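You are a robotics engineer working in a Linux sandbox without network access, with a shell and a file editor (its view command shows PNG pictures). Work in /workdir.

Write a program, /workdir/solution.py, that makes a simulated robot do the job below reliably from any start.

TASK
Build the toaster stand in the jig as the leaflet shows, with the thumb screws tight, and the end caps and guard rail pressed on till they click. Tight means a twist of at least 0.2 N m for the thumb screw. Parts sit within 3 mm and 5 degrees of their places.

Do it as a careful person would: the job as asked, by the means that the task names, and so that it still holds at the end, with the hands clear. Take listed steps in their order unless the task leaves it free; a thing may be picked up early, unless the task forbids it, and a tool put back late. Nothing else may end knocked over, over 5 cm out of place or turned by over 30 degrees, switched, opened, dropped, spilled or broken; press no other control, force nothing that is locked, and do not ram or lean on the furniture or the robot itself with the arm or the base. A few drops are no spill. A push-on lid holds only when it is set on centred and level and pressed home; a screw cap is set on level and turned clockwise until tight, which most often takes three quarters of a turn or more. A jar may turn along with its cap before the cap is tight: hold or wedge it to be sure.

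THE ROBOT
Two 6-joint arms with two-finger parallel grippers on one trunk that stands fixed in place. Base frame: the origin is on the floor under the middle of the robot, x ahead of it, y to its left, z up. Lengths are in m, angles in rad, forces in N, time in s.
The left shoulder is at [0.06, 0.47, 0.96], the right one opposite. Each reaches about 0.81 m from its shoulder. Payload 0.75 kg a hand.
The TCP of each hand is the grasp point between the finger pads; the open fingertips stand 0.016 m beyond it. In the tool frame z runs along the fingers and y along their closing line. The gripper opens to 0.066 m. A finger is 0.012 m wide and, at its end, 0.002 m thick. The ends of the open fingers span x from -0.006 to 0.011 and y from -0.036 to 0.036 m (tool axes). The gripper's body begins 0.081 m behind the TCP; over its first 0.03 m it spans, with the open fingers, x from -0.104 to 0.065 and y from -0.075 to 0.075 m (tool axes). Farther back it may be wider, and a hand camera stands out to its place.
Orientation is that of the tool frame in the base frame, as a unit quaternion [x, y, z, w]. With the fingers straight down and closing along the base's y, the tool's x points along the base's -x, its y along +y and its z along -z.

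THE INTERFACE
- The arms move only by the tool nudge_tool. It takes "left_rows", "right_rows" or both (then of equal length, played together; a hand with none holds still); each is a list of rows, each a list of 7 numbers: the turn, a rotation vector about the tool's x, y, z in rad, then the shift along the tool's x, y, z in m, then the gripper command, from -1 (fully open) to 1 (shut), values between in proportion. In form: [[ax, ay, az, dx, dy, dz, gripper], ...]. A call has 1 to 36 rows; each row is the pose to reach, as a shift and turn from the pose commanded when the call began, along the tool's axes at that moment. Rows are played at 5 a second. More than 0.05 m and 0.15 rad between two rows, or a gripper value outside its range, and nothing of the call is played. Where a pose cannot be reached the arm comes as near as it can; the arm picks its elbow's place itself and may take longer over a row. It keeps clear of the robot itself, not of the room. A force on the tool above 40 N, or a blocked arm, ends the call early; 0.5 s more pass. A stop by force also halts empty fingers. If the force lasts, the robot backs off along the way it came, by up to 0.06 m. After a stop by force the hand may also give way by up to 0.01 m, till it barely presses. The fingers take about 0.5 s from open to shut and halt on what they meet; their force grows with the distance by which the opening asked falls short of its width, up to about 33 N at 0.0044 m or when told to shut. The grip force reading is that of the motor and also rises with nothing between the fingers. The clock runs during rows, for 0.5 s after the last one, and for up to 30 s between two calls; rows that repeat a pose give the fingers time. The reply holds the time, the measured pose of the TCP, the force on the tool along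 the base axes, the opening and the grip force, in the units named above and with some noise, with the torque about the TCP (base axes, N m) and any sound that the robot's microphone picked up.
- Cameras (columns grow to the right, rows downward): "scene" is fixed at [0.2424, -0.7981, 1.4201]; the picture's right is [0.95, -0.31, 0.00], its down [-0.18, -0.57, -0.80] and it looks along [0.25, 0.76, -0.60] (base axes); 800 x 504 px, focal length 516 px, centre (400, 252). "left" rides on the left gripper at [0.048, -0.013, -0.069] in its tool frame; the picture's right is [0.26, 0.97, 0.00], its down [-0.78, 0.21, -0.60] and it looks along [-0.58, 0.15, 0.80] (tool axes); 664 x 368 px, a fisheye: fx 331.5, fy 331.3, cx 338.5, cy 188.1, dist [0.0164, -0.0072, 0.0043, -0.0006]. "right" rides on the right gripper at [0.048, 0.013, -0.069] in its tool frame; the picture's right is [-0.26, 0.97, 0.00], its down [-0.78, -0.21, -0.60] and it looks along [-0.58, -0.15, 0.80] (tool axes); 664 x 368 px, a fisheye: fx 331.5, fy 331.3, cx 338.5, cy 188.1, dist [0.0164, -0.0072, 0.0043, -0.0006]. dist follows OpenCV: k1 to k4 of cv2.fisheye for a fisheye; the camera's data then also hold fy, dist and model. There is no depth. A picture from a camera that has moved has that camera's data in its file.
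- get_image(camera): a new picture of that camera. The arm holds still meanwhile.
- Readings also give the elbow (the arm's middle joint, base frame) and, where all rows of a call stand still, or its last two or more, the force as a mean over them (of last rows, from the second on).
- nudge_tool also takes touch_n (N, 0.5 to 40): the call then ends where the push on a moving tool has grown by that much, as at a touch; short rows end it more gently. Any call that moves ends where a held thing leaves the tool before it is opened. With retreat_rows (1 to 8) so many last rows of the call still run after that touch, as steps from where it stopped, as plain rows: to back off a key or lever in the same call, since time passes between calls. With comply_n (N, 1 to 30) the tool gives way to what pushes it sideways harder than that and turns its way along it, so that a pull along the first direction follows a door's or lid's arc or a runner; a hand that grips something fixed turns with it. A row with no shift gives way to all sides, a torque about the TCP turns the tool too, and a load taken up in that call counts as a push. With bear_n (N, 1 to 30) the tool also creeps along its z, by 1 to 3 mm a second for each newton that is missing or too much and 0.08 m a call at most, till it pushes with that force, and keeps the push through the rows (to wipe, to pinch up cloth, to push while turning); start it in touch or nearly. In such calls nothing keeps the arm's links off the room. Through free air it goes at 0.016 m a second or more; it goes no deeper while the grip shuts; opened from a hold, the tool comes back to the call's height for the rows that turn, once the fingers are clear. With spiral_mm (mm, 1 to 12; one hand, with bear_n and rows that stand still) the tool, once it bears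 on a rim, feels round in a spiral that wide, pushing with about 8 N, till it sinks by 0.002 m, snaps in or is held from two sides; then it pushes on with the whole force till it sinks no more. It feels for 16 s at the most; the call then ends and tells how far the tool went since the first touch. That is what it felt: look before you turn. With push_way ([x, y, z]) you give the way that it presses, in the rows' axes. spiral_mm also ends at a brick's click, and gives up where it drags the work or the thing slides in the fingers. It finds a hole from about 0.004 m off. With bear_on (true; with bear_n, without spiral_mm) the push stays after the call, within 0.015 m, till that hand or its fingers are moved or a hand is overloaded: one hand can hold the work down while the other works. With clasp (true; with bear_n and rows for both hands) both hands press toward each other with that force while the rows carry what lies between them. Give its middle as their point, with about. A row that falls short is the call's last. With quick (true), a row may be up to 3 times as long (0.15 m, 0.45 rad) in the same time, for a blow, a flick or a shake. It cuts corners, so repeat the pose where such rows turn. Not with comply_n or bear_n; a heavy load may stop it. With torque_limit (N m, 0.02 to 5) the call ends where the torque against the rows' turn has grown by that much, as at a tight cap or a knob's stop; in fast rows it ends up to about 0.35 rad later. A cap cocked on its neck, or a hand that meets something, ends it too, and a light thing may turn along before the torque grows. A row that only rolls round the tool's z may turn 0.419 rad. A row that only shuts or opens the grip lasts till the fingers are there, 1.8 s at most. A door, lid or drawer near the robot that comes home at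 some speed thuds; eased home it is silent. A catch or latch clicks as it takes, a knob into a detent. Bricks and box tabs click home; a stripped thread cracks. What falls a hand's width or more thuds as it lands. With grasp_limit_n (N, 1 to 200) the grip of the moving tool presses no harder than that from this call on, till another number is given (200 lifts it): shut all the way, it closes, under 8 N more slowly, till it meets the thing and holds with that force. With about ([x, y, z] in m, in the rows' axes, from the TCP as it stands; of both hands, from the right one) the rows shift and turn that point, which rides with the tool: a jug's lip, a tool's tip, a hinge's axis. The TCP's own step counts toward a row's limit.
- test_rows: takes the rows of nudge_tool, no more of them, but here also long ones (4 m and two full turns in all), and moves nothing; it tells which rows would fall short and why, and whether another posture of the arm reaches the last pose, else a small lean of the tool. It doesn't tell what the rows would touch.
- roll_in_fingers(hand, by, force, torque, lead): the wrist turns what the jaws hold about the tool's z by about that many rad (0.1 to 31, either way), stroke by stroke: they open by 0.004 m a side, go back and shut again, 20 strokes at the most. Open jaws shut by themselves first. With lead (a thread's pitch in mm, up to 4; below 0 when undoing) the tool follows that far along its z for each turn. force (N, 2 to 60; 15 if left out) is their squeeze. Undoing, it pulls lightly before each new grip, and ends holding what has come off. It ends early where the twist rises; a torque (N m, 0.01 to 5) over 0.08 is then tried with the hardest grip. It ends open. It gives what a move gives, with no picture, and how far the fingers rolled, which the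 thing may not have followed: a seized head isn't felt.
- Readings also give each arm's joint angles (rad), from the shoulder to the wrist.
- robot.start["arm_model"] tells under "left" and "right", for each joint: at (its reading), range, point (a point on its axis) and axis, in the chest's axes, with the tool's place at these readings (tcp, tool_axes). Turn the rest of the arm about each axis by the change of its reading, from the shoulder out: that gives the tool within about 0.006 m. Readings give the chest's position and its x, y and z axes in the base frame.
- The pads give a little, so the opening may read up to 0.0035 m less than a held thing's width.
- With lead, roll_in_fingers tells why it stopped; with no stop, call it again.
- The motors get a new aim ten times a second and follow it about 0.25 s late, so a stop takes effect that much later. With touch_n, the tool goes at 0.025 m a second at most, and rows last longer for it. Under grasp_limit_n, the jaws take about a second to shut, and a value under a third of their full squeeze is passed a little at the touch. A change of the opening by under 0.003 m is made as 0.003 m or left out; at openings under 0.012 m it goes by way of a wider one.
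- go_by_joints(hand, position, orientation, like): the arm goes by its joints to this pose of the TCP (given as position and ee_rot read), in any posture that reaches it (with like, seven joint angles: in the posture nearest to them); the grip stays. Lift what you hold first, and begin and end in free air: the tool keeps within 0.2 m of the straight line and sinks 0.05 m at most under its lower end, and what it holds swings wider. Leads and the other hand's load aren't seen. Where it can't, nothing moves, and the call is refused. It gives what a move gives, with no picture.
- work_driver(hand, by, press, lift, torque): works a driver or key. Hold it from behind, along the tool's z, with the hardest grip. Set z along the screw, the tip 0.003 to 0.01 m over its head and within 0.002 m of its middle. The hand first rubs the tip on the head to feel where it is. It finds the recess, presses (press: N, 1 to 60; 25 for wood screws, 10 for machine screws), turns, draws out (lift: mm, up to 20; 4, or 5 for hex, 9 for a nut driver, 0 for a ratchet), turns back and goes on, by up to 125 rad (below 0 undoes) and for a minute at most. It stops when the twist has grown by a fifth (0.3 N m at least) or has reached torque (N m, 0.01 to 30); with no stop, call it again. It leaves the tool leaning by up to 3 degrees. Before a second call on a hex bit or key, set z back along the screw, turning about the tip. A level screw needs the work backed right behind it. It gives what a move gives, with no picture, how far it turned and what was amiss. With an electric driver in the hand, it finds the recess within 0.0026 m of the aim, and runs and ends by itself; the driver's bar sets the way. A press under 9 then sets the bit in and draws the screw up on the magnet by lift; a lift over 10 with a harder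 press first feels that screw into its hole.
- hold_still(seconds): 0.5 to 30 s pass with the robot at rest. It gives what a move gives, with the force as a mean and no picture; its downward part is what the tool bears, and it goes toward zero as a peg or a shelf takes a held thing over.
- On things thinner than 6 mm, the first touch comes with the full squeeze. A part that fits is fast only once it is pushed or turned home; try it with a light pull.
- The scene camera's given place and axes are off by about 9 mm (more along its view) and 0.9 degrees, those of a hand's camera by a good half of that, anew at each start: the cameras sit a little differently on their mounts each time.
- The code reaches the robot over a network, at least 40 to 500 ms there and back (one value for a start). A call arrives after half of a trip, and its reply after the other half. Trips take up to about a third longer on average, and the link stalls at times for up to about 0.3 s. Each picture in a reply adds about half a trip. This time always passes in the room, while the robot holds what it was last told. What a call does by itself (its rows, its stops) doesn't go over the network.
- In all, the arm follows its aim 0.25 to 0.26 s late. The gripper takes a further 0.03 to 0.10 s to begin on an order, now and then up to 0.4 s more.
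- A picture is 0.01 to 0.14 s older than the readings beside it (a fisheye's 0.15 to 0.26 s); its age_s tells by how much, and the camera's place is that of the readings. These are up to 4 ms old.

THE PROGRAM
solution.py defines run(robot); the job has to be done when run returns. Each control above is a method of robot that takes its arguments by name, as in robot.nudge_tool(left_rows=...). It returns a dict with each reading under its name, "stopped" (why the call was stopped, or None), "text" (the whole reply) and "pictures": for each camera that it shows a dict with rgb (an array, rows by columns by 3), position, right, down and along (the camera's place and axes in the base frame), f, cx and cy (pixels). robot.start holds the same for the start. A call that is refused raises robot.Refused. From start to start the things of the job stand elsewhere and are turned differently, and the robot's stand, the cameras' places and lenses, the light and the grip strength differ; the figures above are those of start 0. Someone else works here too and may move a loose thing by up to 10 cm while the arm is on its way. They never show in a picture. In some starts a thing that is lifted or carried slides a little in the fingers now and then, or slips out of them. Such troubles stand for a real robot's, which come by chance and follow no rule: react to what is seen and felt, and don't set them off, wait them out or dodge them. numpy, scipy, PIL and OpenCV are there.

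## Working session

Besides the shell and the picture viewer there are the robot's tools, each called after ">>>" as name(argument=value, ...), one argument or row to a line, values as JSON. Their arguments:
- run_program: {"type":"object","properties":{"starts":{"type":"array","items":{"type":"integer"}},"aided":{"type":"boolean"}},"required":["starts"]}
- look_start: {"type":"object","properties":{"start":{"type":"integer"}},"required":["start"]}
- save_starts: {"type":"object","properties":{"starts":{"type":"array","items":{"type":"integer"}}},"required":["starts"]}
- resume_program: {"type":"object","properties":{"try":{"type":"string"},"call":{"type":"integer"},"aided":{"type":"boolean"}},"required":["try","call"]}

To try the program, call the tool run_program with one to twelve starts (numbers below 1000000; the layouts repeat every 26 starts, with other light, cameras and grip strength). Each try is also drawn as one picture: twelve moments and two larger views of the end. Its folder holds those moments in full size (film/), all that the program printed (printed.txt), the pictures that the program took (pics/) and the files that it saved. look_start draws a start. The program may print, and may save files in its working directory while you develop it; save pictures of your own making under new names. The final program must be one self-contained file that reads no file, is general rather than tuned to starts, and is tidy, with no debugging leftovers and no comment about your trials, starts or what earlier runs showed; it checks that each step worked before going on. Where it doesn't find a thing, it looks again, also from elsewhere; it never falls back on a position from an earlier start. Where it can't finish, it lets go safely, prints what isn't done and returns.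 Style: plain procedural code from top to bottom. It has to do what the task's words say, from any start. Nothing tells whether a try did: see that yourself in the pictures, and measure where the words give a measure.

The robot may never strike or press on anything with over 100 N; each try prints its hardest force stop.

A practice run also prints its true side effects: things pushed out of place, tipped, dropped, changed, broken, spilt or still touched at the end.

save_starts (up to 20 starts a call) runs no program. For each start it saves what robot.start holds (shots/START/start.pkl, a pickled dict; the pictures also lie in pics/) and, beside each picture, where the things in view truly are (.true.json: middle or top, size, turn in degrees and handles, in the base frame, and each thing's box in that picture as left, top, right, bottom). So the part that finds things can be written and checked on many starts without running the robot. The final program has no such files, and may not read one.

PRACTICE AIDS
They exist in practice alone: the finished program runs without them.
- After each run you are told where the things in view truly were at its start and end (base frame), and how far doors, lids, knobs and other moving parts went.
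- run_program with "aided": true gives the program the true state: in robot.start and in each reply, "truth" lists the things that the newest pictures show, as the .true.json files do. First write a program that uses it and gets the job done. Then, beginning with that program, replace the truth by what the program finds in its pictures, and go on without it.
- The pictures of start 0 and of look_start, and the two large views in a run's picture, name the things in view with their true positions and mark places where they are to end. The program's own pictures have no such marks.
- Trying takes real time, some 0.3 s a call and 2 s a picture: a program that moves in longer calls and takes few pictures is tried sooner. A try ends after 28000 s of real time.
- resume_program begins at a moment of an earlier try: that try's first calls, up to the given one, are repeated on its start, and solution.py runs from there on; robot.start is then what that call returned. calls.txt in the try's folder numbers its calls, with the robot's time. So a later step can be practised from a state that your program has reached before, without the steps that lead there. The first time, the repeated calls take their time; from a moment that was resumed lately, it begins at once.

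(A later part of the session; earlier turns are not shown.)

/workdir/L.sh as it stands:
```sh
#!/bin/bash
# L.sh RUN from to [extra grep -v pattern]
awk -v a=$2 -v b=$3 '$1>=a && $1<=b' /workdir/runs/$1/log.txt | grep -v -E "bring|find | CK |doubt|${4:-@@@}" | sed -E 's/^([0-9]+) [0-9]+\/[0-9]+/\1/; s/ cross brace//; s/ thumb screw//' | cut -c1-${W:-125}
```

>>> run_program(
  starts=[106,112,147,163,140,148,150,153,155,142,149,130],
)

```text
start 106: the program ran to its end; ended at 3230 s after 1492 calls; force stops 0; side effects: none; picture: runs/039_start106/film.png
truly, at the start (base frame, m): assembly jig middle [0.603, -0.09, 0.764], turned -90.0 degrees; side frame middle [0.518, -0.46, 0.851], turned 90.0 degrees; side frame middle [0.518, -0.525, 0.851], turned 90.0 degrees; cross brace middle [0.518, -0.318, 0.764], turned 0.0 degrees; cross brace middle [0.518, -0.362, 0.764], turned 0.0 degrees; cross brace middle [0.518, -0.406, 0.764], turned 0.0 degrees; steel shelf middle [0.523, 0.222, 0.77], turned 0.0 degrees; utensil hook middle [0.386, 0.034, 0.754], turned -34.0 degrees; utensil hook middle [0.43, 0.065, 0.754], turned -173.0 degrees; utensil hook middle [0.397, -0.109, 0.754], turned 111.0 degrees; utensil hook middle [0.435, -0.262, 0.754], turned 125.0 degrees; utensil hook middle [0.396, -0.176, 0.754], turned 69.0 degrees; guard rail middle [0.523, 0.365, 0.781], turned 0.0 degrees; thumb screw middle [0.342, 0.068, 0.758], turned -127.0 degrees; end cap middle [0.361, -0.122, 0.758], turned -90.0 degrees; thumb screw middle [0.399, -0.032, 0.758], turned 95.0 degrees
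truly, at the end (base frame, m): assembly jig middle [0.603, -0.091, 0.764], turned -90.0 degrees; side frame middle [0.604, 0.038, 0.854], turned -90.0 degrees; side frame middle [0.602, -0.221, 0.854], turned 90.0 degrees; cross brace middle [0.603, -0.091, 0.809], turned 90.0 degrees; cross brace middle [0.663, -0.091, 0.809], turned 90.0 degrees; cross brace middle [0.543, -0.091, 0.809], turned 90.0 degrees; steel shelf middle [0.596, -0.091, 0.931], turned -90.0 degrees; utensil hook middle [0.49, -0.191, 0.926], turned -91.0 degrees; utensil hook middle [0.491, 0.009, 0.926], turned -90.0 degrees; utensil hook middle [0.491, -0.041, 0.926], turned -90.0 degrees; utensil hook middle [0.49, -0.09, 0.926], turned -90.0 degrees; utensil hook middle [0.49, -0.141, 0.925], turned -89.0 degrees; guard rail middle [0.681, -0.092, 0.958], turned -90.0 degrees; thumb screw middle [0.557, -0.231, 0.933], turned 29.0 degrees; end cap middle [0.501, 0.049, 0.956], turned 1.0 degrees; thumb screw middle [0.559, 0.048, 0.933], turned -142.0 degrees
back left end cap: it has shifted in the fingers
hook 3: it is not where it was
The toaster stand is built.

start 112: the program ran to its end; ended at 3661 s after 1572 calls; force stops 1, the hardest at 40 N; side effects: none; picture: runs/039_start112/film.png
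truly, at the start (base frame, m): assembly jig middle [0.603, -0.14, 0.764], turned -90.0 degrees; side frame middle [0.518, -0.51, 0.851], turned 90.0 degrees; side frame middle [0.518, -0.575, 0.851], turned 90.0 degrees; cross brace middle [0.518, -0.368, 0.764], turned 0.0 degrees; cross brace middle [0.518, -0.412, 0.764], turned 0.0 degrees; cross brace middle [0.518, -0.456, 0.764], turned 0.0 degrees; steel shelf middle [0.525, 0.167, 0.77], turned 0.0 degrees; utensil hook middle [0.415, -0.002, 0.754], turned 93.0 degrees; utensil hook middle [0.412, -0.281, 0.754], turned -39.0 degrees; utensil hook middle [0.42, -0.134, 0.754], turned -131.0 degrees; utensil hook middle [0.418, -0.19, 0.784], turned -90.0 degrees; utensil hook middle [0.418, -0.24, 0.784], turned -90.0 degrees; guard rail middle [0.526, 0.31, 0.781], turned 0.0 degrees; thumb screw middle [0.361, 0.013, 0.77], turned -90.0 degrees; end cap middle [0.361, -0.172, 0.758], turned -90.0 degrees; thumb screw middle [0.38, -0.012, 0.758], turned 76.0 degrees
truly, at the end (base frame, m): assembly jig middle [0.58, -0.162, 0.764], turned -93.0 degrees; side frame middle [0.586, -0.032, 0.854], turned -93.0 degrees; side frame middle [0.574, -0.293, 0.854], turned 87.0 degrees; cross brace middle [0.52, -0.159, 0.809], turned 87.0 degrees; cross brace middle [0.64, -0.164, 0.809], turned -92.0 degrees; cross brace middle [0.58, -0.162, 0.809], turned -93.0 degrees; steel shelf middle [0.574, -0.162, 0.931], turned -93.0 degrees; utensil hook middle [0.473, -0.057, 0.925], turned -93.0 degrees; utensil hook middle [0.47, -0.107, 0.925], turned -93.0 degrees; utensil hook middle [0.463, -0.256, 0.926], turned -93.0 degrees; utensil hook middle [0.465, -0.207, 0.925], turned -93.0 degrees; utensil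 hook middle [0.468, -0.157, 0.926], turned -93.0 degrees; guard rail middle [0.658, -0.166, 0.958], turned -93.0 degrees; thumb screw middle [0.631, -0.024, 0.933], turned -40.0 degrees; end cap middle [0.689, -0.027, 0.956], turned -3.0 degrees; thumb screw middle [0.541, -0.02, 0.933], turned 67.0 degrees
The toaster stand is built.

start 147: the program ran to its end; ended at 3461 s after 1491 calls; force stops 0; side effects: none; picture: runs/039_start147/film.png
truly, at the start (base frame, m): assembly jig middle [0.603, -0.19, 0.764], turned -90.0 degrees; side frame middle [0.518, -0.56, 0.851], turned 90.0 degrees; side frame middle [0.518, -0.625, 0.851], turned 90.0 degrees; cross brace middle [0.518, -0.418, 0.764], turned 0.0 degrees; cross brace middle [0.518, -0.462, 0.764], turned 0.0 degrees; cross brace middle [0.518, -0.506, 0.764], turned 0.0 degrees; steel shelf middle [0.523, 0.122, 0.77], turned 0.0 degrees; utensil hook middle [0.372, -0.021, 0.76], turned -116.0 degrees; utensil hook middle [0.519, -0.367, 0.768], turned -88.0 degrees; utensil hook middle [0.421, -0.333, 0.754], turned -83.0 degrees; utensil hook middle [0.418, -0.24, 0.784], turned -91.0 degrees; utensil hook middle [0.419, -0.267, 0.765], turned -22.0 degrees; guard rail middle [0.523, 0.265, 0.781], turned 0.0 degrees; thumb screw middle [0.436, -0.001, 0.754], turned 107.0 degrees; end cap middle [0.361, -0.222, 0.758], turned -90.0 degrees; thumb screw middle [0.361, -0.083, 0.77], turned -90.0 degrees
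truly, at the end (base frame, m): assembly jig middle [0.604, -0.19, 0.764], turned -90.0 degrees; side frame middle [0.604, -0.059, 0.854], turned -90.0 degrees; side frame middle [0.603, -0.32, 0.854], turned 90.0 degrees; cross brace middle [0.604, -0.189, 0.809], turned 90.0 degrees; cross brace middle [0.544, -0.189, 0.809], turned 90.0 degrees; cross brace middle [0.664, -0.19, 0.809], turned -90.0 degrees; steel shelf middle [0.598, -0.19, 0.931], turned -90.0 degrees; utensil hook middle [0.492, -0.189, 0.926], turned -90.0 degrees; utensil hook middle [0.492, -0.089, 0.925], turned -91.0 degrees; utensil hook middle [0.491, -0.289, 0.925], turned -91.0 degrees; utensil hook middle [0.491, -0.239, 0.926], turned -90.0 degrees; utensil hook middle [0.492, -0.139, 0.926], turned -91.0 degrees; guard rail middle [0.682, -0.19, 0.958], turned -90.0 degrees; thumb screw middle [0.559, -0.049, 0.933], turned 73.0 degrees; end cap middle [0.706, -0.05, 0.956], turned 90.0 degrees; thumb screw middle [0.649, -0.049, 0.933], turned -17.0 degrees
back cross brace: it has slipped out of the fingers
front left thumb screw: it has slipped out of the fingers
guard rail: it is not where it was
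hook: it is not where it was
hook 4: it is not in its seat
The toaster stand is built.

start 163: the program ran to its end; ended at 2909 s after 1228 calls; force stops 0; side effects: none; picture: runs/039_start163/film.png
truly, at the start (base frame, m): assembly jig middle [0.553, -0.19, 0.764], turned -90.0 degrees; side frame middle [0.468, -0.56, 0.851], turned 90.0 degrees; side frame middle [0.468, -0.625, 0.851], turned 90.0 degrees; cross brace middle [0.546, -0.374, 0.747], turned 1.0 degrees; cross brace middle [0.468, -0.462, 0.764], turned 0.0 degrees; cross brace middle [0.468, -0.506, 0.764], turned 0.0 degrees; steel shelf middle [0.473, 0.122, 0.77], turned 0.0 degrees; utensil hook middle [0.363, -0.041, 0.754], turned 150.0 degrees; utensil hook middle [0.374, -0.145, 0.784], turned 37.0 degrees; utensil hook middle [0.368, -0.19, 0.784], turned -90.0 degrees; utensil hook middle [0.368, -0.24, 0.784], turned -92.0 degrees; utensil hook middle [0.369, -0.27, 0.754], turned -102.0 degrees; guard rail middle [0.473, 0.265, 0.781], turned 0.0 degrees; thumb screw middle [0.311, -0.037, 0.77], turned -90.0 degrees; end cap middle [0.311, -0.222, 0.758], turned -90.0 degrees; thumb screw middle [0.311, -0.083, 0.77], turned -90.0 degrees
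truly, at the end (base frame, m): assembly jig middle [0.553, -0.19, 0.764], turned -90.0 degrees; side frame middle [0.553, -0.06, 0.854], turned -90.0 degrees; side frame middle [0.553, -0.32, 0.854], turned 90.0 degrees; cross brace middle [0.613, -0.19, 0.809], turned -90.0 degrees; cross brace middle [0.553, -0.19, 0.809], turned 90.0 degrees; cross brace middle [0.493, -0.189, 0.809], turned -90.0 degrees; steel shelf middle [0.547, -0.19, 0.931], turned -90.0 degrees; utensil hook middle [0.441, -0.089, 0.925], turned -90.0 degrees; utensil hook middle [0.441, -0.139, 0.926], turned -90.0 degrees; utensil hook middle [0.441, -0.189, 0.925], turned -90.0 degrees; utensil hook middle [0.441, -0.239, 0.925], turned -90.0 degrees; utensil hook middle [0.441, -0.29, 0.926], turned -90.0 degrees; guard rail middle [0.632, -0.19, 0.958], turned -90.0 degrees; thumb screw middle [0.508, -0.05, 0.933], turned -173.0 degrees; end cap middle [0.656, -0.05, 0.956], turned -180.0 degrees; thumb screw middle [0.508, -0.329, 0.933], turned -138.0 degrees
brace: it has slipped out of the fingers
back left end cap: it has shifted in the fingers
hook: it is not where it was
The toaster stand is built.

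start 140: the program ran to its end; ended at 2484 s after 1135 calls; force stops 0; side effects: none; picture: runs/039_start140/film.png
truly, at the start (base frame, m): assembly jig middle [0.553, -0.24, 0.764], turned -90.0 degrees; side frame middle [0.468, -0.61, 0.851], turned 90.0 degrees; side frame middle [0.468, -0.675, 0.851], turned 90.0 degrees; cross brace middle [0.468, -0.468, 0.764], turned 0.0 degrees; cross brace middle [0.468, -0.512, 0.764], turned 0.0 degrees; cross brace middle [0.468, -0.556, 0.764], turned 0.0 degrees; steel shelf middle [0.473, 0.072, 0.77], turned 0.0 degrees; utensil hook middle [0.359, -0.227, 0.754], turned 81.0 degrees; utensil hook middle [0.368, -0.19, 0.784], turned -92.0 degrees; utensil hook middle [0.373, -0.102, 0.754], turned 161.0 degrees; utensil hook middle [0.368, -0.29, 0.784], turned -90.0 degrees; utensil hook middle [0.373, -0.403, 0.754], turned 101.0 degrees; guard rail middle [0.473, 0.215, 0.781], turned 0.0 degrees; thumb screw middle [0.308, -0.053, 0.749], turned 61.0 degrees; end cap middle [0.311, -0.272, 0.758], turned -90.0 degrees; thumb screw middle [0.285, -0.13, 0.758], turned -128.0 degrees
truly, at the end (base frame, m): assembly jig middle [0.554, -0.24, 0.764], turned -90.0 degrees; side frame middle [0.554, -0.11, 0.854], turned -90.0 degrees; side frame middle [0.554, -0.37, 0.854], turned 90.0 degrees; cross brace middle [0.614, -0.24, 0.809], turned -90.0 degrees; cross brace middle [0.555, -0.24, 0.809], turned 90.0 degrees; cross brace middle [0.495, -0.239, 0.809], turned 90.0 degrees; steel shelf middle [0.548, -0.24, 0.931], turned -90.0 degrees; utensil hook middle [0.442, -0.14, 0.925], turned -89.0 degrees; utensil hook middle [0.442, -0.289, 0.925], turned -90.0 degrees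; utensil hook middle [0.442, -0.339, 0.926], turned -90.0 degrees; utensil hook middle [0.442, -0.189, 0.925], turned -90.0 degrees; utensil hook middle [0.442, -0.24, 0.926], turned -90.0 degrees; guard rail middle [0.633, -0.24, 0.958], turned 90.0 degrees; thumb screw middle [0.509, -0.38, 0.933], turned 102.0 degrees; end cap middle [0.656, -0.38, 0.956], turned -179.0 degrees; thumb screw middle [0.509, -0.1, 0.933], turned -42.0 degrees
The toaster stand is built.

start 148: the program ran to its end; ended at 3302 s after 1413 calls; force stops 1, the hardest at 40 N; side effects: none; picture: runs/039_start148/film.png
truly, at the start (base frame, m): assembly jig middle [0.553, -0.04, 0.764], turned -90.0 degrees; side frame middle [0.468, -0.41, 0.851], turned 90.0 degrees; side frame middle [0.468, -0.475, 0.851], turned 90.0 degrees; cross brace middle [0.446, -0.275, 0.764], turned 2.0 degrees; cross brace middle [0.468, -0.312, 0.764], turned 0.0 degrees; cross brace middle [0.5, -0.366, 0.764], turned -178.0 degrees; steel shelf middle [0.487, 0.265, 0.77], turned -3.0 degrees; utensil hook middle [0.33, 0.142, 0.762], turned -162.0 degrees; utensil hook middle [0.351, 0.049, 0.754], turned 7.0 degrees; utensil hook middle [0.353, -0.087, 0.754], turned 48.0 degrees; utensil hook middle [0.347, -0.176, 0.754], turned 82.0 degrees; utensil hook middle [0.369, -0.042, 0.784], turned -174.0 degrees; guard rail middle [0.496, 0.408, 0.781], turned -3.0 degrees; thumb screw middle [0.296, 0.126, 0.757], turned 134.0 degrees; end cap middle [0.305, -0.069, 0.758], turned -93.0 degrees; thumb screw middle [0.313, 0.07, 0.77], turned -93.0 degrees
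truly, at the end (base frame, m): assembly jig middle [0.551, -0.041, 0.764], turned -89.0 degrees; side frame middle [0.55, 0.089, 0.854], turned -89.0 degrees; side frame middle [0.552, -0.171, 0.854], turned 91.0 degrees; cross brace middle [0.551, -0.041, 0.809], turned -89.0 degrees; cross brace middle [0.611, -0.041, 0.809], turned -90.0 degrees; cross brace middle [0.491, -0.041, 0.809], turned -90.0 degrees; steel shelf middle [0.545, -0.041, 0.931], turned -89.0 degrees; utensil hook middle [0.438, 0.058, 0.925], turned -89.0 degrees; utensil hook middle [0.439, -0.042, 0.925], turned -89.0 degrees; utensil hook middle [0.44, -0.092, 0.925], turned -90.0 degrees; utensil hook middle [0.439, 0.007, 0.925], turned -89.0 degrees; utensil hook middle [0.44, -0.143, 0.925], turned -89.0 degrees; guard rail middle [0.63, -0.04, 0.958], turned -89.0 degrees; thumb screw middle [0.507, -0.181, 0.933], turned 75.0 degrees; end cap middle [0.652, 0.099, 0.956], turned 1.0 degrees; thumb screw middle [0.597, -0.18, 0.933], turned -146.0 degrees
middle cross brace: it has turned in the fingers
front right thumb screw: it is not where it was
hook: it is not where it was
The toaster stand is built.

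start 150: the program ran to its end; ended at 3034 s after 1352 calls; force stops 0; side effects: none; picture: runs/039_start150/film.png
truly, at the start (base frame, m): assembly jig middle [0.603, -0.19, 0.764], turned -90.0 degrees; side frame middle [0.518, -0.56, 0.851], turned 90.0 degrees; side frame middle [0.518, -0.625, 0.851], turned 90.0 degrees; cross brace middle [0.53, -0.43, 0.764], turned 179.0 degrees; cross brace middle [0.518, -0.462, 0.764], turned 0.0 degrees; cross brace middle [0.518, -0.506, 0.764], turned 0.0 degrees; steel shelf middle [0.523, 0.122, 0.77], turned 0.0 degrees; utensil hook middle [0.443, -0.04, 0.754], turned -148.0 degrees; utensil hook middle [0.396, -0.124, 0.754], turned 11.0 degrees; utensil hook middle [0.418, -0.19, 0.784], turned -90.0 degrees; utensil hook middle [0.448, -0.377, 0.745], turned 173.0 degrees; utensil hook middle [0.406, -0.309, 0.754], turned 14.0 degrees; guard rail middle [0.523, 0.265, 0.781], turned 0.0 degrees; thumb screw middle [0.361, -0.037, 0.77], turned -90.0 degrees; end cap middle [0.361, -0.222, 0.758], turned -90.0 degrees; thumb screw middle [0.361, -0.083, 0.77], turned -90.0 degrees
truly, at the end (base frame, m): assembly jig middle [0.604, -0.19, 0.764], turned -90.0 degrees; side frame middle [0.604, -0.059, 0.854], turned -90.0 degrees; side frame middle [0.604, -0.32, 0.854], turned 90.0 degrees; cross brace middle [0.664, -0.189, 0.809], turned -90.0 degrees; cross brace middle [0.604, -0.189, 0.809], turned 90.0 degrees; cross brace middle [0.544, -0.189, 0.809], turned 90.0 degrees; steel shelf middle [0.598, -0.19, 0.931], turned -90.0 degrees; utensil hook middle [0.492, -0.09, 0.925], turned -91.0 degrees; utensil hook middle [0.492, -0.29, 0.926], turned -90.0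 degrees; utensil hook middle [0.492, -0.24, 0.925], turned -89.0 degrees; utensil hook middle [0.492, -0.14, 0.925], turned -90.0 degrees; utensil hook middle [0.492, -0.19, 0.925], turned -90.0 degrees; guard rail middle [0.683, -0.19, 0.958], turned -90.0 degrees; thumb screw middle [0.649, -0.05, 0.933], turned -162.0 degrees; end cap middle [0.706, -0.05, 0.956], turned 91.0 degrees; thumb screw middle [0.559, -0.33, 0.933], turned -178.0 degrees
guard rail: it is not where it was
hook: the fingers have missed it
hook: it cannot be set in as it is held
The toaster stand is built.

start 153: the program did not end by itself; ended at 866 s after 362 calls; force stops 0; side effects: none; picture: runs/039_start153/film.png
truly, at the start (base frame, m): assembly jig middle [0.553, -0.04, 0.764], turned -90.0 degrees; side frame middle [0.47, -0.411, 0.851], turned 90.0 degrees; side frame middle [0.471, -0.476, 0.851], turned 90.0 degrees; cross brace middle [0.47, -0.268, 0.764], turned 0.0 degrees; cross brace middle [0.47, -0.312, 0.764], turned 0.0 degrees; cross brace middle [0.47, -0.356, 0.764], turned 0.0 degrees; steel shelf middle [0.473, 0.272, 0.77], turned 0.0 degrees; utensil hook middle [0.359, 0.127, 0.754], turned -27.0 degrees; utensil hook middle [0.417, -0.095, 0.768], turned -9.0 degrees; utensil hook middle [0.406, 0.111, 0.768], turned 160.0 degrees; utensil hook middle [0.369, -0.143, 0.754], turned -117.0 degrees; utensil hook middle [0.358, -0.017, 0.754], turned 172.0 degrees; guard rail middle [0.473, 0.415, 0.781], turned 0.0 degrees; thumb screw middle [0.282, 0.111, 0.755], turned -136.0 degrees; end cap middle [0.357, -0.052, 0.758], turned 115.0 degrees; thumb screw middle [0.341, 0.073, 0.758], turned 136.0 degrees
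truly, at the end (base frame, m): assembly jig middle [0.553, -0.04, 0.764], turned -90.0 degrees; side frame middle [0.553, 0.09, 0.854], turned -90.0 degrees; side frame middle [0.553, -0.17, 0.854], turned 90.0 degrees; cross brace middle [0.554, -0.039, 0.809], turned -90.0 degrees; cross brace middle [0.614, -0.039, 0.809], turned -90.0 degrees; cross brace middle [0.494, -0.039, 0.809], turned -90.0 degrees; steel shelf middle [0.547, -0.04, 0.931], turned -90.0 degrees; utensil hook middle [0.359, 0.127, 0.754], turned -27.0 degrees; utensil hook middle [0.321, -0.068, 0.777], turned -169.0 degrees; utensil hook middle [0.349, 0.106, 0.777], turned 50.0 degrees; utensil hook middle [0.369, -0.143, 0.754], turned -117.0 degrees; utensil hook middle [0.358, -0.017, 0.754], turned 172.0 degrees; guard rail middle [0.473, 0.415, 0.781], turned 0.0 degrees; thumb screw middle [0.282, 0.111, 0.755], turned -137.0 degrees; end cap middle [0.357, -0.052, 0.758], turned 115.0 degrees; thumb screw middle [0.341, 0.073, 0.758], turned 136.0 degrees

start 155: the program ran to its end; ended at 2342 s after 1124 calls; force stops 0; side effects: none; picture: runs/039_start155/film.png
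truly, at the start (base frame, m): assembly jig middle [0.553, -0.04, 0.764], turned -90.0 degrees; side frame middle [0.441, -0.408, 0.851], turned 87.0 degrees; side frame middle [0.437, -0.473, 0.851], turned 87.0 degrees; cross brace middle [0.449, -0.266, 0.764], turned -3.0 degrees; cross brace middle [0.447, -0.31, 0.764], turned -3.0 degrees; cross brace middle [0.444, -0.354, 0.764], turned -3.0 degrees; steel shelf middle [0.473, 0.272, 0.77], turned 0.0 degrees; utensil hook middle [0.373, 0.117, 0.754], turned -101.0 degrees; utensil hook middle [0.368, 0.01, 0.784], turned -90.0 degrees; utensil hook middle [0.368, -0.04, 0.784], turned -90.0 degrees; utensil hook middle [0.368, -0.09, 0.784], turned -90.0 degrees; utensil hook middle [0.368, -0.14, 0.784], turned -90.0 degrees; guard rail middle [0.473, 0.415, 0.781], turned 0.0 degrees; thumb screw middle [0.311, 0.113, 0.77], turned -90.0 degrees; end cap middle [0.311, -0.072, 0.758], turned -90.0 degrees; thumb screw middle [0.311, 0.067, 0.77], turned -90.0 degrees
truly, at the end (base frame, m): assembly jig middle [0.553, -0.04, 0.764], turned -90.0 degrees; side frame middle [0.554, -0.17, 0.854], turned 90.0 degrees; side frame middle [0.554, 0.09, 0.854], turned -90.0 degrees; cross brace middle [0.554, -0.039, 0.809], turned -90.0 degrees; cross brace middle [0.614, -0.039, 0.809], turned -90.0 degrees; cross brace middle [0.494, -0.04, 0.809], turned 90.0 degrees; steel shelf middle [0.548, -0.04, 0.931], turned -90.0 degrees; utensil hook middle [0.442, 0.01, 0.925], turned -91.0 degrees; utensil hook middle [0.442, 0.059, 0.925], turned -90.0 degrees; utensil hook middle [0.442, -0.09, 0.925], turned -90.0 degrees; utensil hook middle [0.442, -0.04, 0.925], turned -90.0 degrees; utensil hook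 middle [0.442, -0.14, 0.925], turned -90.0 degrees; guard rail middle [0.633, -0.04, 0.958], turned -90.0 degrees; thumb screw middle [0.599, 0.1, 0.933], turned -57.0 degrees; end cap middle [0.656, 0.1, 0.956], turned -90.0 degrees; thumb screw middle [0.599, -0.179, 0.933], turned -176.0 degrees
The toaster stand is built.

start 142: the program ran to its end; ended at 2784 s after 1359 calls; force stops 1, the hardest at 51 N; side effects: none; picture: runs/039_start142/film.png
truly, at the start (base frame, m): assembly jig middle [0.653, -0.19, 0.764], turned -90.0 degrees; side frame middle [0.568, -0.56, 0.851], turned 90.0 degrees; side frame middle [0.568, -0.625, 0.851], turned 90.0 degrees; cross brace middle [0.568, -0.418, 0.764], turned 0.0 degrees; cross brace middle [0.568, -0.462, 0.764], turned 0.0 degrees; cross brace middle [0.568, -0.506, 0.764], turned 0.0 degrees; steel shelf middle [0.563, 0.112, 0.77], turned -1.0 degrees; utensil hook middle [0.519, -0.103, 0.768], turned -104.0 degrees; utensil hook middle [0.468, -0.14, 0.784], turned -90.0 degrees; utensil hook middle [0.445, -0.212, 0.754], turned 35.0 degrees; utensil hook middle [0.462, -0.355, 0.754], turned 119.0 degrees; utensil hook middle [0.52, -0.203, 0.768], turned -5.0 degrees; guard rail middle [0.564, 0.255, 0.781], turned -1.0 degrees; thumb screw middle [0.456, -0.053, 0.758], turned -43.0 degrees; end cap middle [0.411, -0.222, 0.758], turned -90.0 degrees; thumb screw middle [0.411, -0.083, 0.77], turned -90.0 degrees
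truly, at the end (base frame, m): assembly jig middle [0.631, -0.207, 0.764], turned -93.0 degrees; side frame middle [0.638, -0.077, 0.854], turned -93.0 degrees; side frame middle [0.626, -0.337, 0.854], turned 87.0 degrees; cross brace middle [0.572, -0.204, 0.809], turned 87.0 degrees; cross brace middle [0.691, -0.209, 0.809], turned 87.0 degrees; cross brace middle [0.632, -0.207, 0.809], turned 87.0 degrees; steel shelf middle [0.626, -0.207, 0.931], turned -92.0 degrees; utensil hook middle [0.436, -0.303, 0.777], turned 82.0 degrees; utensil hook middle [0.468, -0.14, 0.784], turned -90.0 degrees; utensil hook middle [0.445, -0.212, 0.754], turned 35.0 degrees; utensil hook middle [0.462, -0.355, 0.754], turned 119.0 degrees; utensil hook middle [0.452, -0.105, 0.777], turned -104.0 degrees; guard rail middle [0.564, 0.255, 0.781], turned -1.0 degrees; thumb screw middle [0.593, -0.065, 0.933], turned -148.0 degrees; end cap middle [0.523, -0.342, 0.957], turned -93.0 degrees; thumb screw middle [0.683, -0.069, 0.933], turned -74.0 degrees
back left thumb screw: it is not felt to be tight
back left end cap: the fingers have met something
Not done: back left end cap, front right end cap, front left end cap, rail step, hook step

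start 149: the program ran to its end; ended at 1284 s after 550 calls; force stops 0; side effects: none; picture: runs/039_start149/film.png
truly, at the start (base frame, m): assembly jig middle [0.653, -0.14, 0.764], turned -90.0 degrees; side frame middle [0.565, -0.501, 0.851], turned 90.0 degrees; side frame middle [0.565, -0.566, 0.851], turned 90.0 degrees; cross brace middle [0.567, -0.359, 0.764], turned 0.0 degrees; cross brace middle [0.566, -0.403, 0.764], turned 0.0 degrees; cross brace middle [0.566, -0.447, 0.764], turned 0.0 degrees; steel shelf middle [0.573, 0.172, 0.77], turned 0.0 degrees; utensil hook middle [0.47, -0.03, 0.784], turned -90.0 degrees; utensil hook middle [0.469, -0.08, 0.784], turned -90.0 degrees; utensil hook middle [0.469, -0.13, 0.784], turned -90.0 degrees; utensil hook middle [0.446, -0.171, 0.754], turned 9.0 degrees; utensil hook middle [0.473, -0.31, 0.749], turned 73.0 degrees; guard rail middle [0.573, 0.315, 0.781], turned 0.0 degrees; thumb screw middle [0.413, 0.024, 0.77], turned -90.0 degrees; end cap middle [0.411, -0.161, 0.758], turned -90.0 degrees; thumb screw middle [0.488, 0.008, 0.758], turned 12.0 degrees
truly, at the end (base frame, m): assembly jig middle [0.653, -0.14, 0.764], turned -90.0 degrees; side frame middle [0.653, -0.01, 0.854], turned -90.0 degrees; side frame middle [0.653, -0.27, 0.854], turned 90.0 degrees; cross brace middle [0.594, -0.14, 0.809], turned 90.0 degrees; cross brace middle [0.654, -0.139, 0.809], turned 90.0 degrees; cross brace middle [0.714, -0.14, 0.809], turned 90.0 degrees; steel shelf middle [0.648, -0.14, 0.931], turned -90.0 degrees; utensil hook middle [0.47, -0.03, 0.784], turned -90.0 degrees; utensil hook middle [0.469, -0.08, 0.784], turned -90.0 degrees; utensil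 hook middle [0.469, -0.13, 0.784], turned -90.0 degrees; utensil hook middle [0.446, -0.171, 0.754], turned 9.0 degrees; utensil hook middle [0.442, 0.013, 0.777], turned -19.0 degrees; guard rail middle [0.573, 0.315, 0.781], turned 0.0 degrees; thumb screw middle [0.413, 0.024, 0.77], turned -90.0 degrees; end cap middle [0.411, -0.161, 0.758], turned -90.0 degrees; thumb screw middle [0.488, 0.008, 0.758], turned 11.0 degrees
Not done: back left thumb screw, front right thumb screw, front left thumb screw, cap step, rail step, hook step

start 130: the program ran to its end; ended at 4078 s after 1857 calls; force stops 0; side effects: none; picture: runs/039_start130/film.png
truly, at the start (base frame, m): assembly jig middle [0.603, -0.04, 0.764], turned -90.0 degrees; side frame middle [0.518, -0.41, 0.851], turned 90.0 degrees; side frame middle [0.518, -0.475, 0.851], turned 90.0 degrees; cross brace middle [0.456, -0.26, 0.764], turned 5.0 degrees; cross brace middle [0.518, -0.312, 0.764], turned 0.0 degrees; cross brace middle [0.518, -0.356, 0.764], turned 0.0 degrees; steel shelf middle [0.523, 0.272, 0.77], turned 0.0 degrees; utensil hook middle [0.414, 0.094, 0.754], turned -103.0 degrees; utensil hook middle [0.418, 0.01, 0.784], turned -90.0 degrees; utensil hook middle [0.394, 0.04, 0.754], turned 84.0 degrees; utensil hook middle [0.418, -0.09, 0.784], turned -90.0 degrees; utensil hook middle [0.436, -0.188, 0.754], turned 140.0 degrees; guard rail middle [0.523, 0.415, 0.781], turned 0.0 degrees; thumb screw middle [0.413, 0.147, 0.763], turned 87.0 degrees; end cap middle [0.406, -0.032, 0.758], turned 35.0 degrees; thumb screw middle [0.361, 0.067, 0.77], turned -90.0 degrees
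truly, at the end (base frame, m): assembly jig middle [0.604, -0.04, 0.764], turned -90.0 degrees; side frame middle [0.604, 0.09, 0.854], turned -90.0 degrees; side frame middle [0.604, -0.17, 0.854], turned 90.0 degrees; cross brace middle [0.544, -0.04, 0.809], turned 90.0 degrees; cross brace middle [0.663, -0.041, 0.809], turned -90.0 degrees; cross brace middle [0.604, -0.04, 0.809], turned 90.0 degrees; steel shelf middle [0.598, -0.04, 0.931], turned -90.0 degrees; utensil hook middle [0.492, -0.14, 0.925], turned -88.0 degrees; utensil hook middle [0.492, -0.04, 0.925], turned -90.0 degrees; utensil hook middle [0.492, 0.06, 0.925], turned -90.0 degrees; utensil hook middle [0.492, -0.09, 0.926], turned -90.0 degrees; utensil hook middle [0.492, 0.01, 0.925], turned -90.0 degrees; guard rail middle [0.683, -0.04, 0.958], turned -90.0 degrees; thumb screw middle [0.559, 0.099, 0.933], turned -50.0 degrees; end cap middle [0.706, 0.1, 0.956], turned 0.0 degrees; thumb screw middle [0.649, 0.1, 0.933], turned -54.0 degrees
back right end cap: it has rolled away
back right end cap: it does not go in
back right end cap: it cannot be set in as it is held
back right end cap: it has turned in the fingers
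back left end cap: it does not go in
back left end cap: it cannot be set in as it is held
The toaster stand is built.
```

```bash
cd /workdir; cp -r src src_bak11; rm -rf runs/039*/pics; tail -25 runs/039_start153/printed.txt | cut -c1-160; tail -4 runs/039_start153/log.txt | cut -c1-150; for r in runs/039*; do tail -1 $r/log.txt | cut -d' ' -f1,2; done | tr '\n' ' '
```

```text
362 946/98 seen shelf 0.79 893.0 True
362 946/98 view left (0.77 614) 
362 946/98 view right (0.85 278) 
362 946/98 CK screw
1486 3866/316 1565 4490/231 1850 5155/404 1129 3035/209 1357 3372/202 1483 4081/408 1406 3884/304 548 1406/126 1345 3727/264 362 946/98 1117 2792/216 1221 3502/225 
```

```bash
cd /workdir; W=135 ./L.sh 039_start142 1100 1400 'view|held|sink|before|shut|lifted|twists|mouth|tray|where|press|wiggled' | head -70; echo;  ./L.sh 039_start112 0 2000 | grep -E "slide|!!.*force"
```

```text
1194 turned 6.28 [1.5 1.8 1.5 1.8 1.9 3.4 3.9 4.0] 0.19
1210 down? (0.79 73) 0.20 0.26 
1217 slide [-31.4 -29.3 0.0] [0.0 0.0 0.0] -0.29 [-6.7 -1.1 6.5]
1220 slide [-31.2 -28.9 0.0] [-2.2 -2.1 0.0] -0.07 [28.1 2.8 -15.8]
1223 slide [-30.3 -29.1 -0.0] [-4.0 -4.3 0.0] -0.18 [28.1 7.6 -17.5]
1226 slide [-29.3 -29.1 -0.0] [-5.8 -6.5 0.0] -0.35 [25.7 10.4 -14.3]
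1229 slide [-25.6 -29.2 -0.0] [-6.4 -8.7 0.0] -0.92 [32.4 10.5 -15.7]
1232 slide [-23.5 -28.9 -0.0] [-7.5 -10.8 0.0] -1.16 [33.0 11.2 -12.0]
1235 slide [-20.7 -28.6 -0.0] [-8.2 -13.1 0.0] -1.57 [27.0 13.0 -11.3]
1238 slide [-16.9 -27.2 -0.0] [-8.2 -15.0 0.0] -1.97 [32.0 13.5 -3.3]
1241 slide [-14.3 -26.1 -0.0] [-8.7 -17.1 0.0] -2.26 [33.2 16.5 -3.5]
1244 slide [-11.1 -24.4 -0.0] [-8.7 -19.1 0.0] -2.55 [31.3 17.0 -3.1]
1247 slide [-8.3 -21.7 -0.0] [-8.7 -20.8 0.0] -2.65 [29.7 18.0 -2.9]
1250 slide [-5.3 -18.9 -0.0] [-8.5 -22.4 0.0] -2.72 [29.6 18.2 -3.0]
1253 slide [-3.6 -16.9 -0.0] [-8.0 -22.6 0.0] -2.69 [26.2 20.2 3.0]
1256 slide [-3.5 -16.9 0.0] [-7.6 -22.8 0.0] -2.64 [29.3 21.9 0.7]
1259 slide [-3.4 -16.9 0.0] [-7.3 -22.9 0.0] -2.65 [26.0 22.6 2.5]
1262 slide [-3.3 -16.9 0.0] [-7.0 -23.0 0.0] -2.66 [20.4 23.0 3.8]
1265 slide [-3.3 -16.9 0.0] [-6.7 -23.0 0.0] -2.65 [22.2 23.3 1.8]
1268 slide [-3.2 -16.9 0.0] [-6.5 -23.1 0.0] -2.62 [10.3 23.4 4.8]
1271 slide [-3.2 -16.9 0.0] [-6.2 -23.2 0.0] -2.62 [8.6 24.9 5.4]
1274 slide [-3.2 -16.9 0.0] [-6.1 -23.2 0.0] -2.62 [23.1 21.8 4.1]
1281 PLAN cap 17 direct 2.94 r t40 az110 m9 [ 9  0 16] -> r t40 az-3 m9 [ 9  0 16] back right end cap 0
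1292 PLAN cap 17 direct 2.31 r t39 az110 m5 [10  0 17] -> r t40 az-4 m9 [10  0 17] back right end cap 0
1310 !! nudge_tool None (heard: snap)
1314 PLAN cap 18 stop 10.43 r t0 az16 m9 [ 0  3 21] -> r t0 az45 m9 [ 0  3 21] front right end cap 2
1321 !! nudge_tool stopped in row 4 (right hand): the force on the tool passed its limit at 51 N (the readings are from after the stop)
1322 TROUBLE the fingers have met something
1331 PLAN cap 19 stop 10.54 r t1 az-10 m9 [ 3  0 21] -> r t0 az43 m9 [ 3  0 21] front right end cap 2
1343 PLAN cap 19 stop 10.18 r t1 az4 m5 [ 3  0 22] -> r t1 az-27 m9 [ 3  0 22] front right end cap 2
1357 seen front right end cap 0.96 112.0 True
1357 PLAN none
1357 PLAN none
1357 PLAN none

1031 slide [-30.4 -30.5 -0.0] [0.0 0.0 0.0] -0.53 [-9.0 -1.0 5.2]
1034 slide [-30.4 -30.3 -0.0] [-1.9 -2.3 0.0] -0.38 [26.8 7.0 -17.5]
1037 slide [-28.6 -30.3 -0.0] [-3.4 -4.5 0.0] -0.61 [25.4 9.9 -15.7]
1040 slide [-27.0 -30.1 -0.0] [-4.8 -6.8 0.0] -0.88 [28.7 11.4 -15.2]
1043 slide [-24.5 -29.7 -0.0] [-5.8 -9.0 0.0] -1.14 [30.1 13.6 -14.5]
1046 slide [-21.6 -29.1 -0.0] [-6.5 -11.1 0.0] -1.53 [28.9 14.4 -7.1]
1049 slide [-18.5 -28.1 -0.0] [-6.9 -13.2 0.0] -1.93 [27.5 16.0 -3.7]
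1052 slide [-14.8 -26.2 -0.0] [-6.9 -14.9 0.0] -2.29 [29.3 17.7 -3.9]
1055 slide [-12.1 -24.2 -0.0] [-7.1 -16.7 0.0] -2.51 [24.5 17.8 -1.1]
1058 slide [-9.1 -21.0 0.0] [-7.1 -18.1 0.0] -2.56 [24.9 19.4 -1.6]
1061 slide [-6.0 -17.9 0.0] [-6.9 -19.5 0.0] -2.73 [22.9 20.4 -1.5]
1064 slide [-5.0 -16.9 0.0] [-7.4 -22.0 0.0] -2.76 [22.6 21.9 3.8]
1067 slide [-2.7 -12.8 0.0] [-7.2 -22.9 0.0] -2.51 [26.2 21.1 1.7]
1070 slide [-2.6 -13.0 0.0] [-6.9 -23.0 0.0] -2.53 [23.9 24.8 3.5]
1073 slide [-2.4 -12.8 0.0] [-6.6 -23.1 0.0] -2.51 [19.3 26.5 4.0]
1076 slide [-2.4 -12.6 0.0] [-6.4 -23.1 0.0] -2.55 [16.5 26.4 4.8]
1079 slide [-2.3 -12.5 0.0] [-6.1 -23.2 0.0] -2.54 [13.8 27.0 6.3]
1082 slide [-2.3 -12.4 0.0] [-5.9 -23.3 0.0] -2.54 [15.4 26.5 4.6]
1085 slide [-2.4 -12.1 0.0] [-5.8 -23.3 0.0] -2.56 [16.2 24.8 5.4]
1088 slide [-2.4 -12.1 0.0] [-5.7 -23.3 0.0] -2.58 [18.4 25.6 4.1]
1168 !! nudge_tool stopped in row 6 (right hand): the force on the tool passed its limit at 40 N (the readings are from after
```

```bash
cd /workdir && ls && wc -l src/*.py && df -h /workdir | tail -1 && free -m
```

```text
L.sh
__pycache__
ba0.py
ba1.pkl
ba1.py
ba2.py
build.py
chk.py
clean.py
dev.py
devx.py
e1.py
e2.py
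e3.py
e4.py
e5.py
e6.py
e7.py
e8.py
fake.py
final.py
fing.pkl
fing.py
fing2.py
geom.py
kin1.py
kin2.py
lg.py
mkfull.sh
pics
runs
sheet.py
shots
solution.py
src
src_bak1
src_bak10
src_bak11
src_bak2
src_bak3
src_bak4
src_bak5
src_bak6
src_bak7
src_bak8
src_bak9
start0
sub.py
t1.py
t10.py
t11.py
t12.py
t13.py
t14.py
t15.py
t16.py
t17.py
t18.py
t19.py
t2.py
t20.py
t21.py
t3.py
t30.py
t31.py
t32.py
t33.py
t34.py
t35.py
t36.py
t37.py
t38.py
t39.py
t4.py
t40.py
t41.py
t42.py
t43.py
t44.py
t45.py
t46.py
t47.py
t48.py
t49.py
t5.py
t50.py
t51.py
t52.py
t53.py
t54.py
t55.py
t56.py
t57.py
t6.py
t60.py
t61.py
t62.py
t63.py
t64.py
t65.py
t66.py
t67.py
t68.py
t69.py
t7.py
t70.py
t71.py
t72.py
t73.py
t74.py
t75.py
t76.py
t8.py
t80.py
t81.py
t82.py
t83.py
t84.py
t85.py
t9.py
tr.py
v
   254 src/a_base.py
   136 src/b_forms.py
   255 src/c_vision.py
   125 src/d_arms.py
   355 src/e_world.py
   218 src/f_plan.py
   162 src/g_move.py
   118 src/h_look.py
   319 src/i_find.py
   381 src/j_grasp.py
    98 src/k_seats.py
   592 src/l_hands.py
   172 src/m_fasten.py
   332 src/z_job.py
  3517 total
/dev/vda        252G   12G   70G  15% /
               total        used        free      shared  buff/cache   available
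Mem:            3984         372        3592          13         266        3612
Swap:              0           0           0
```

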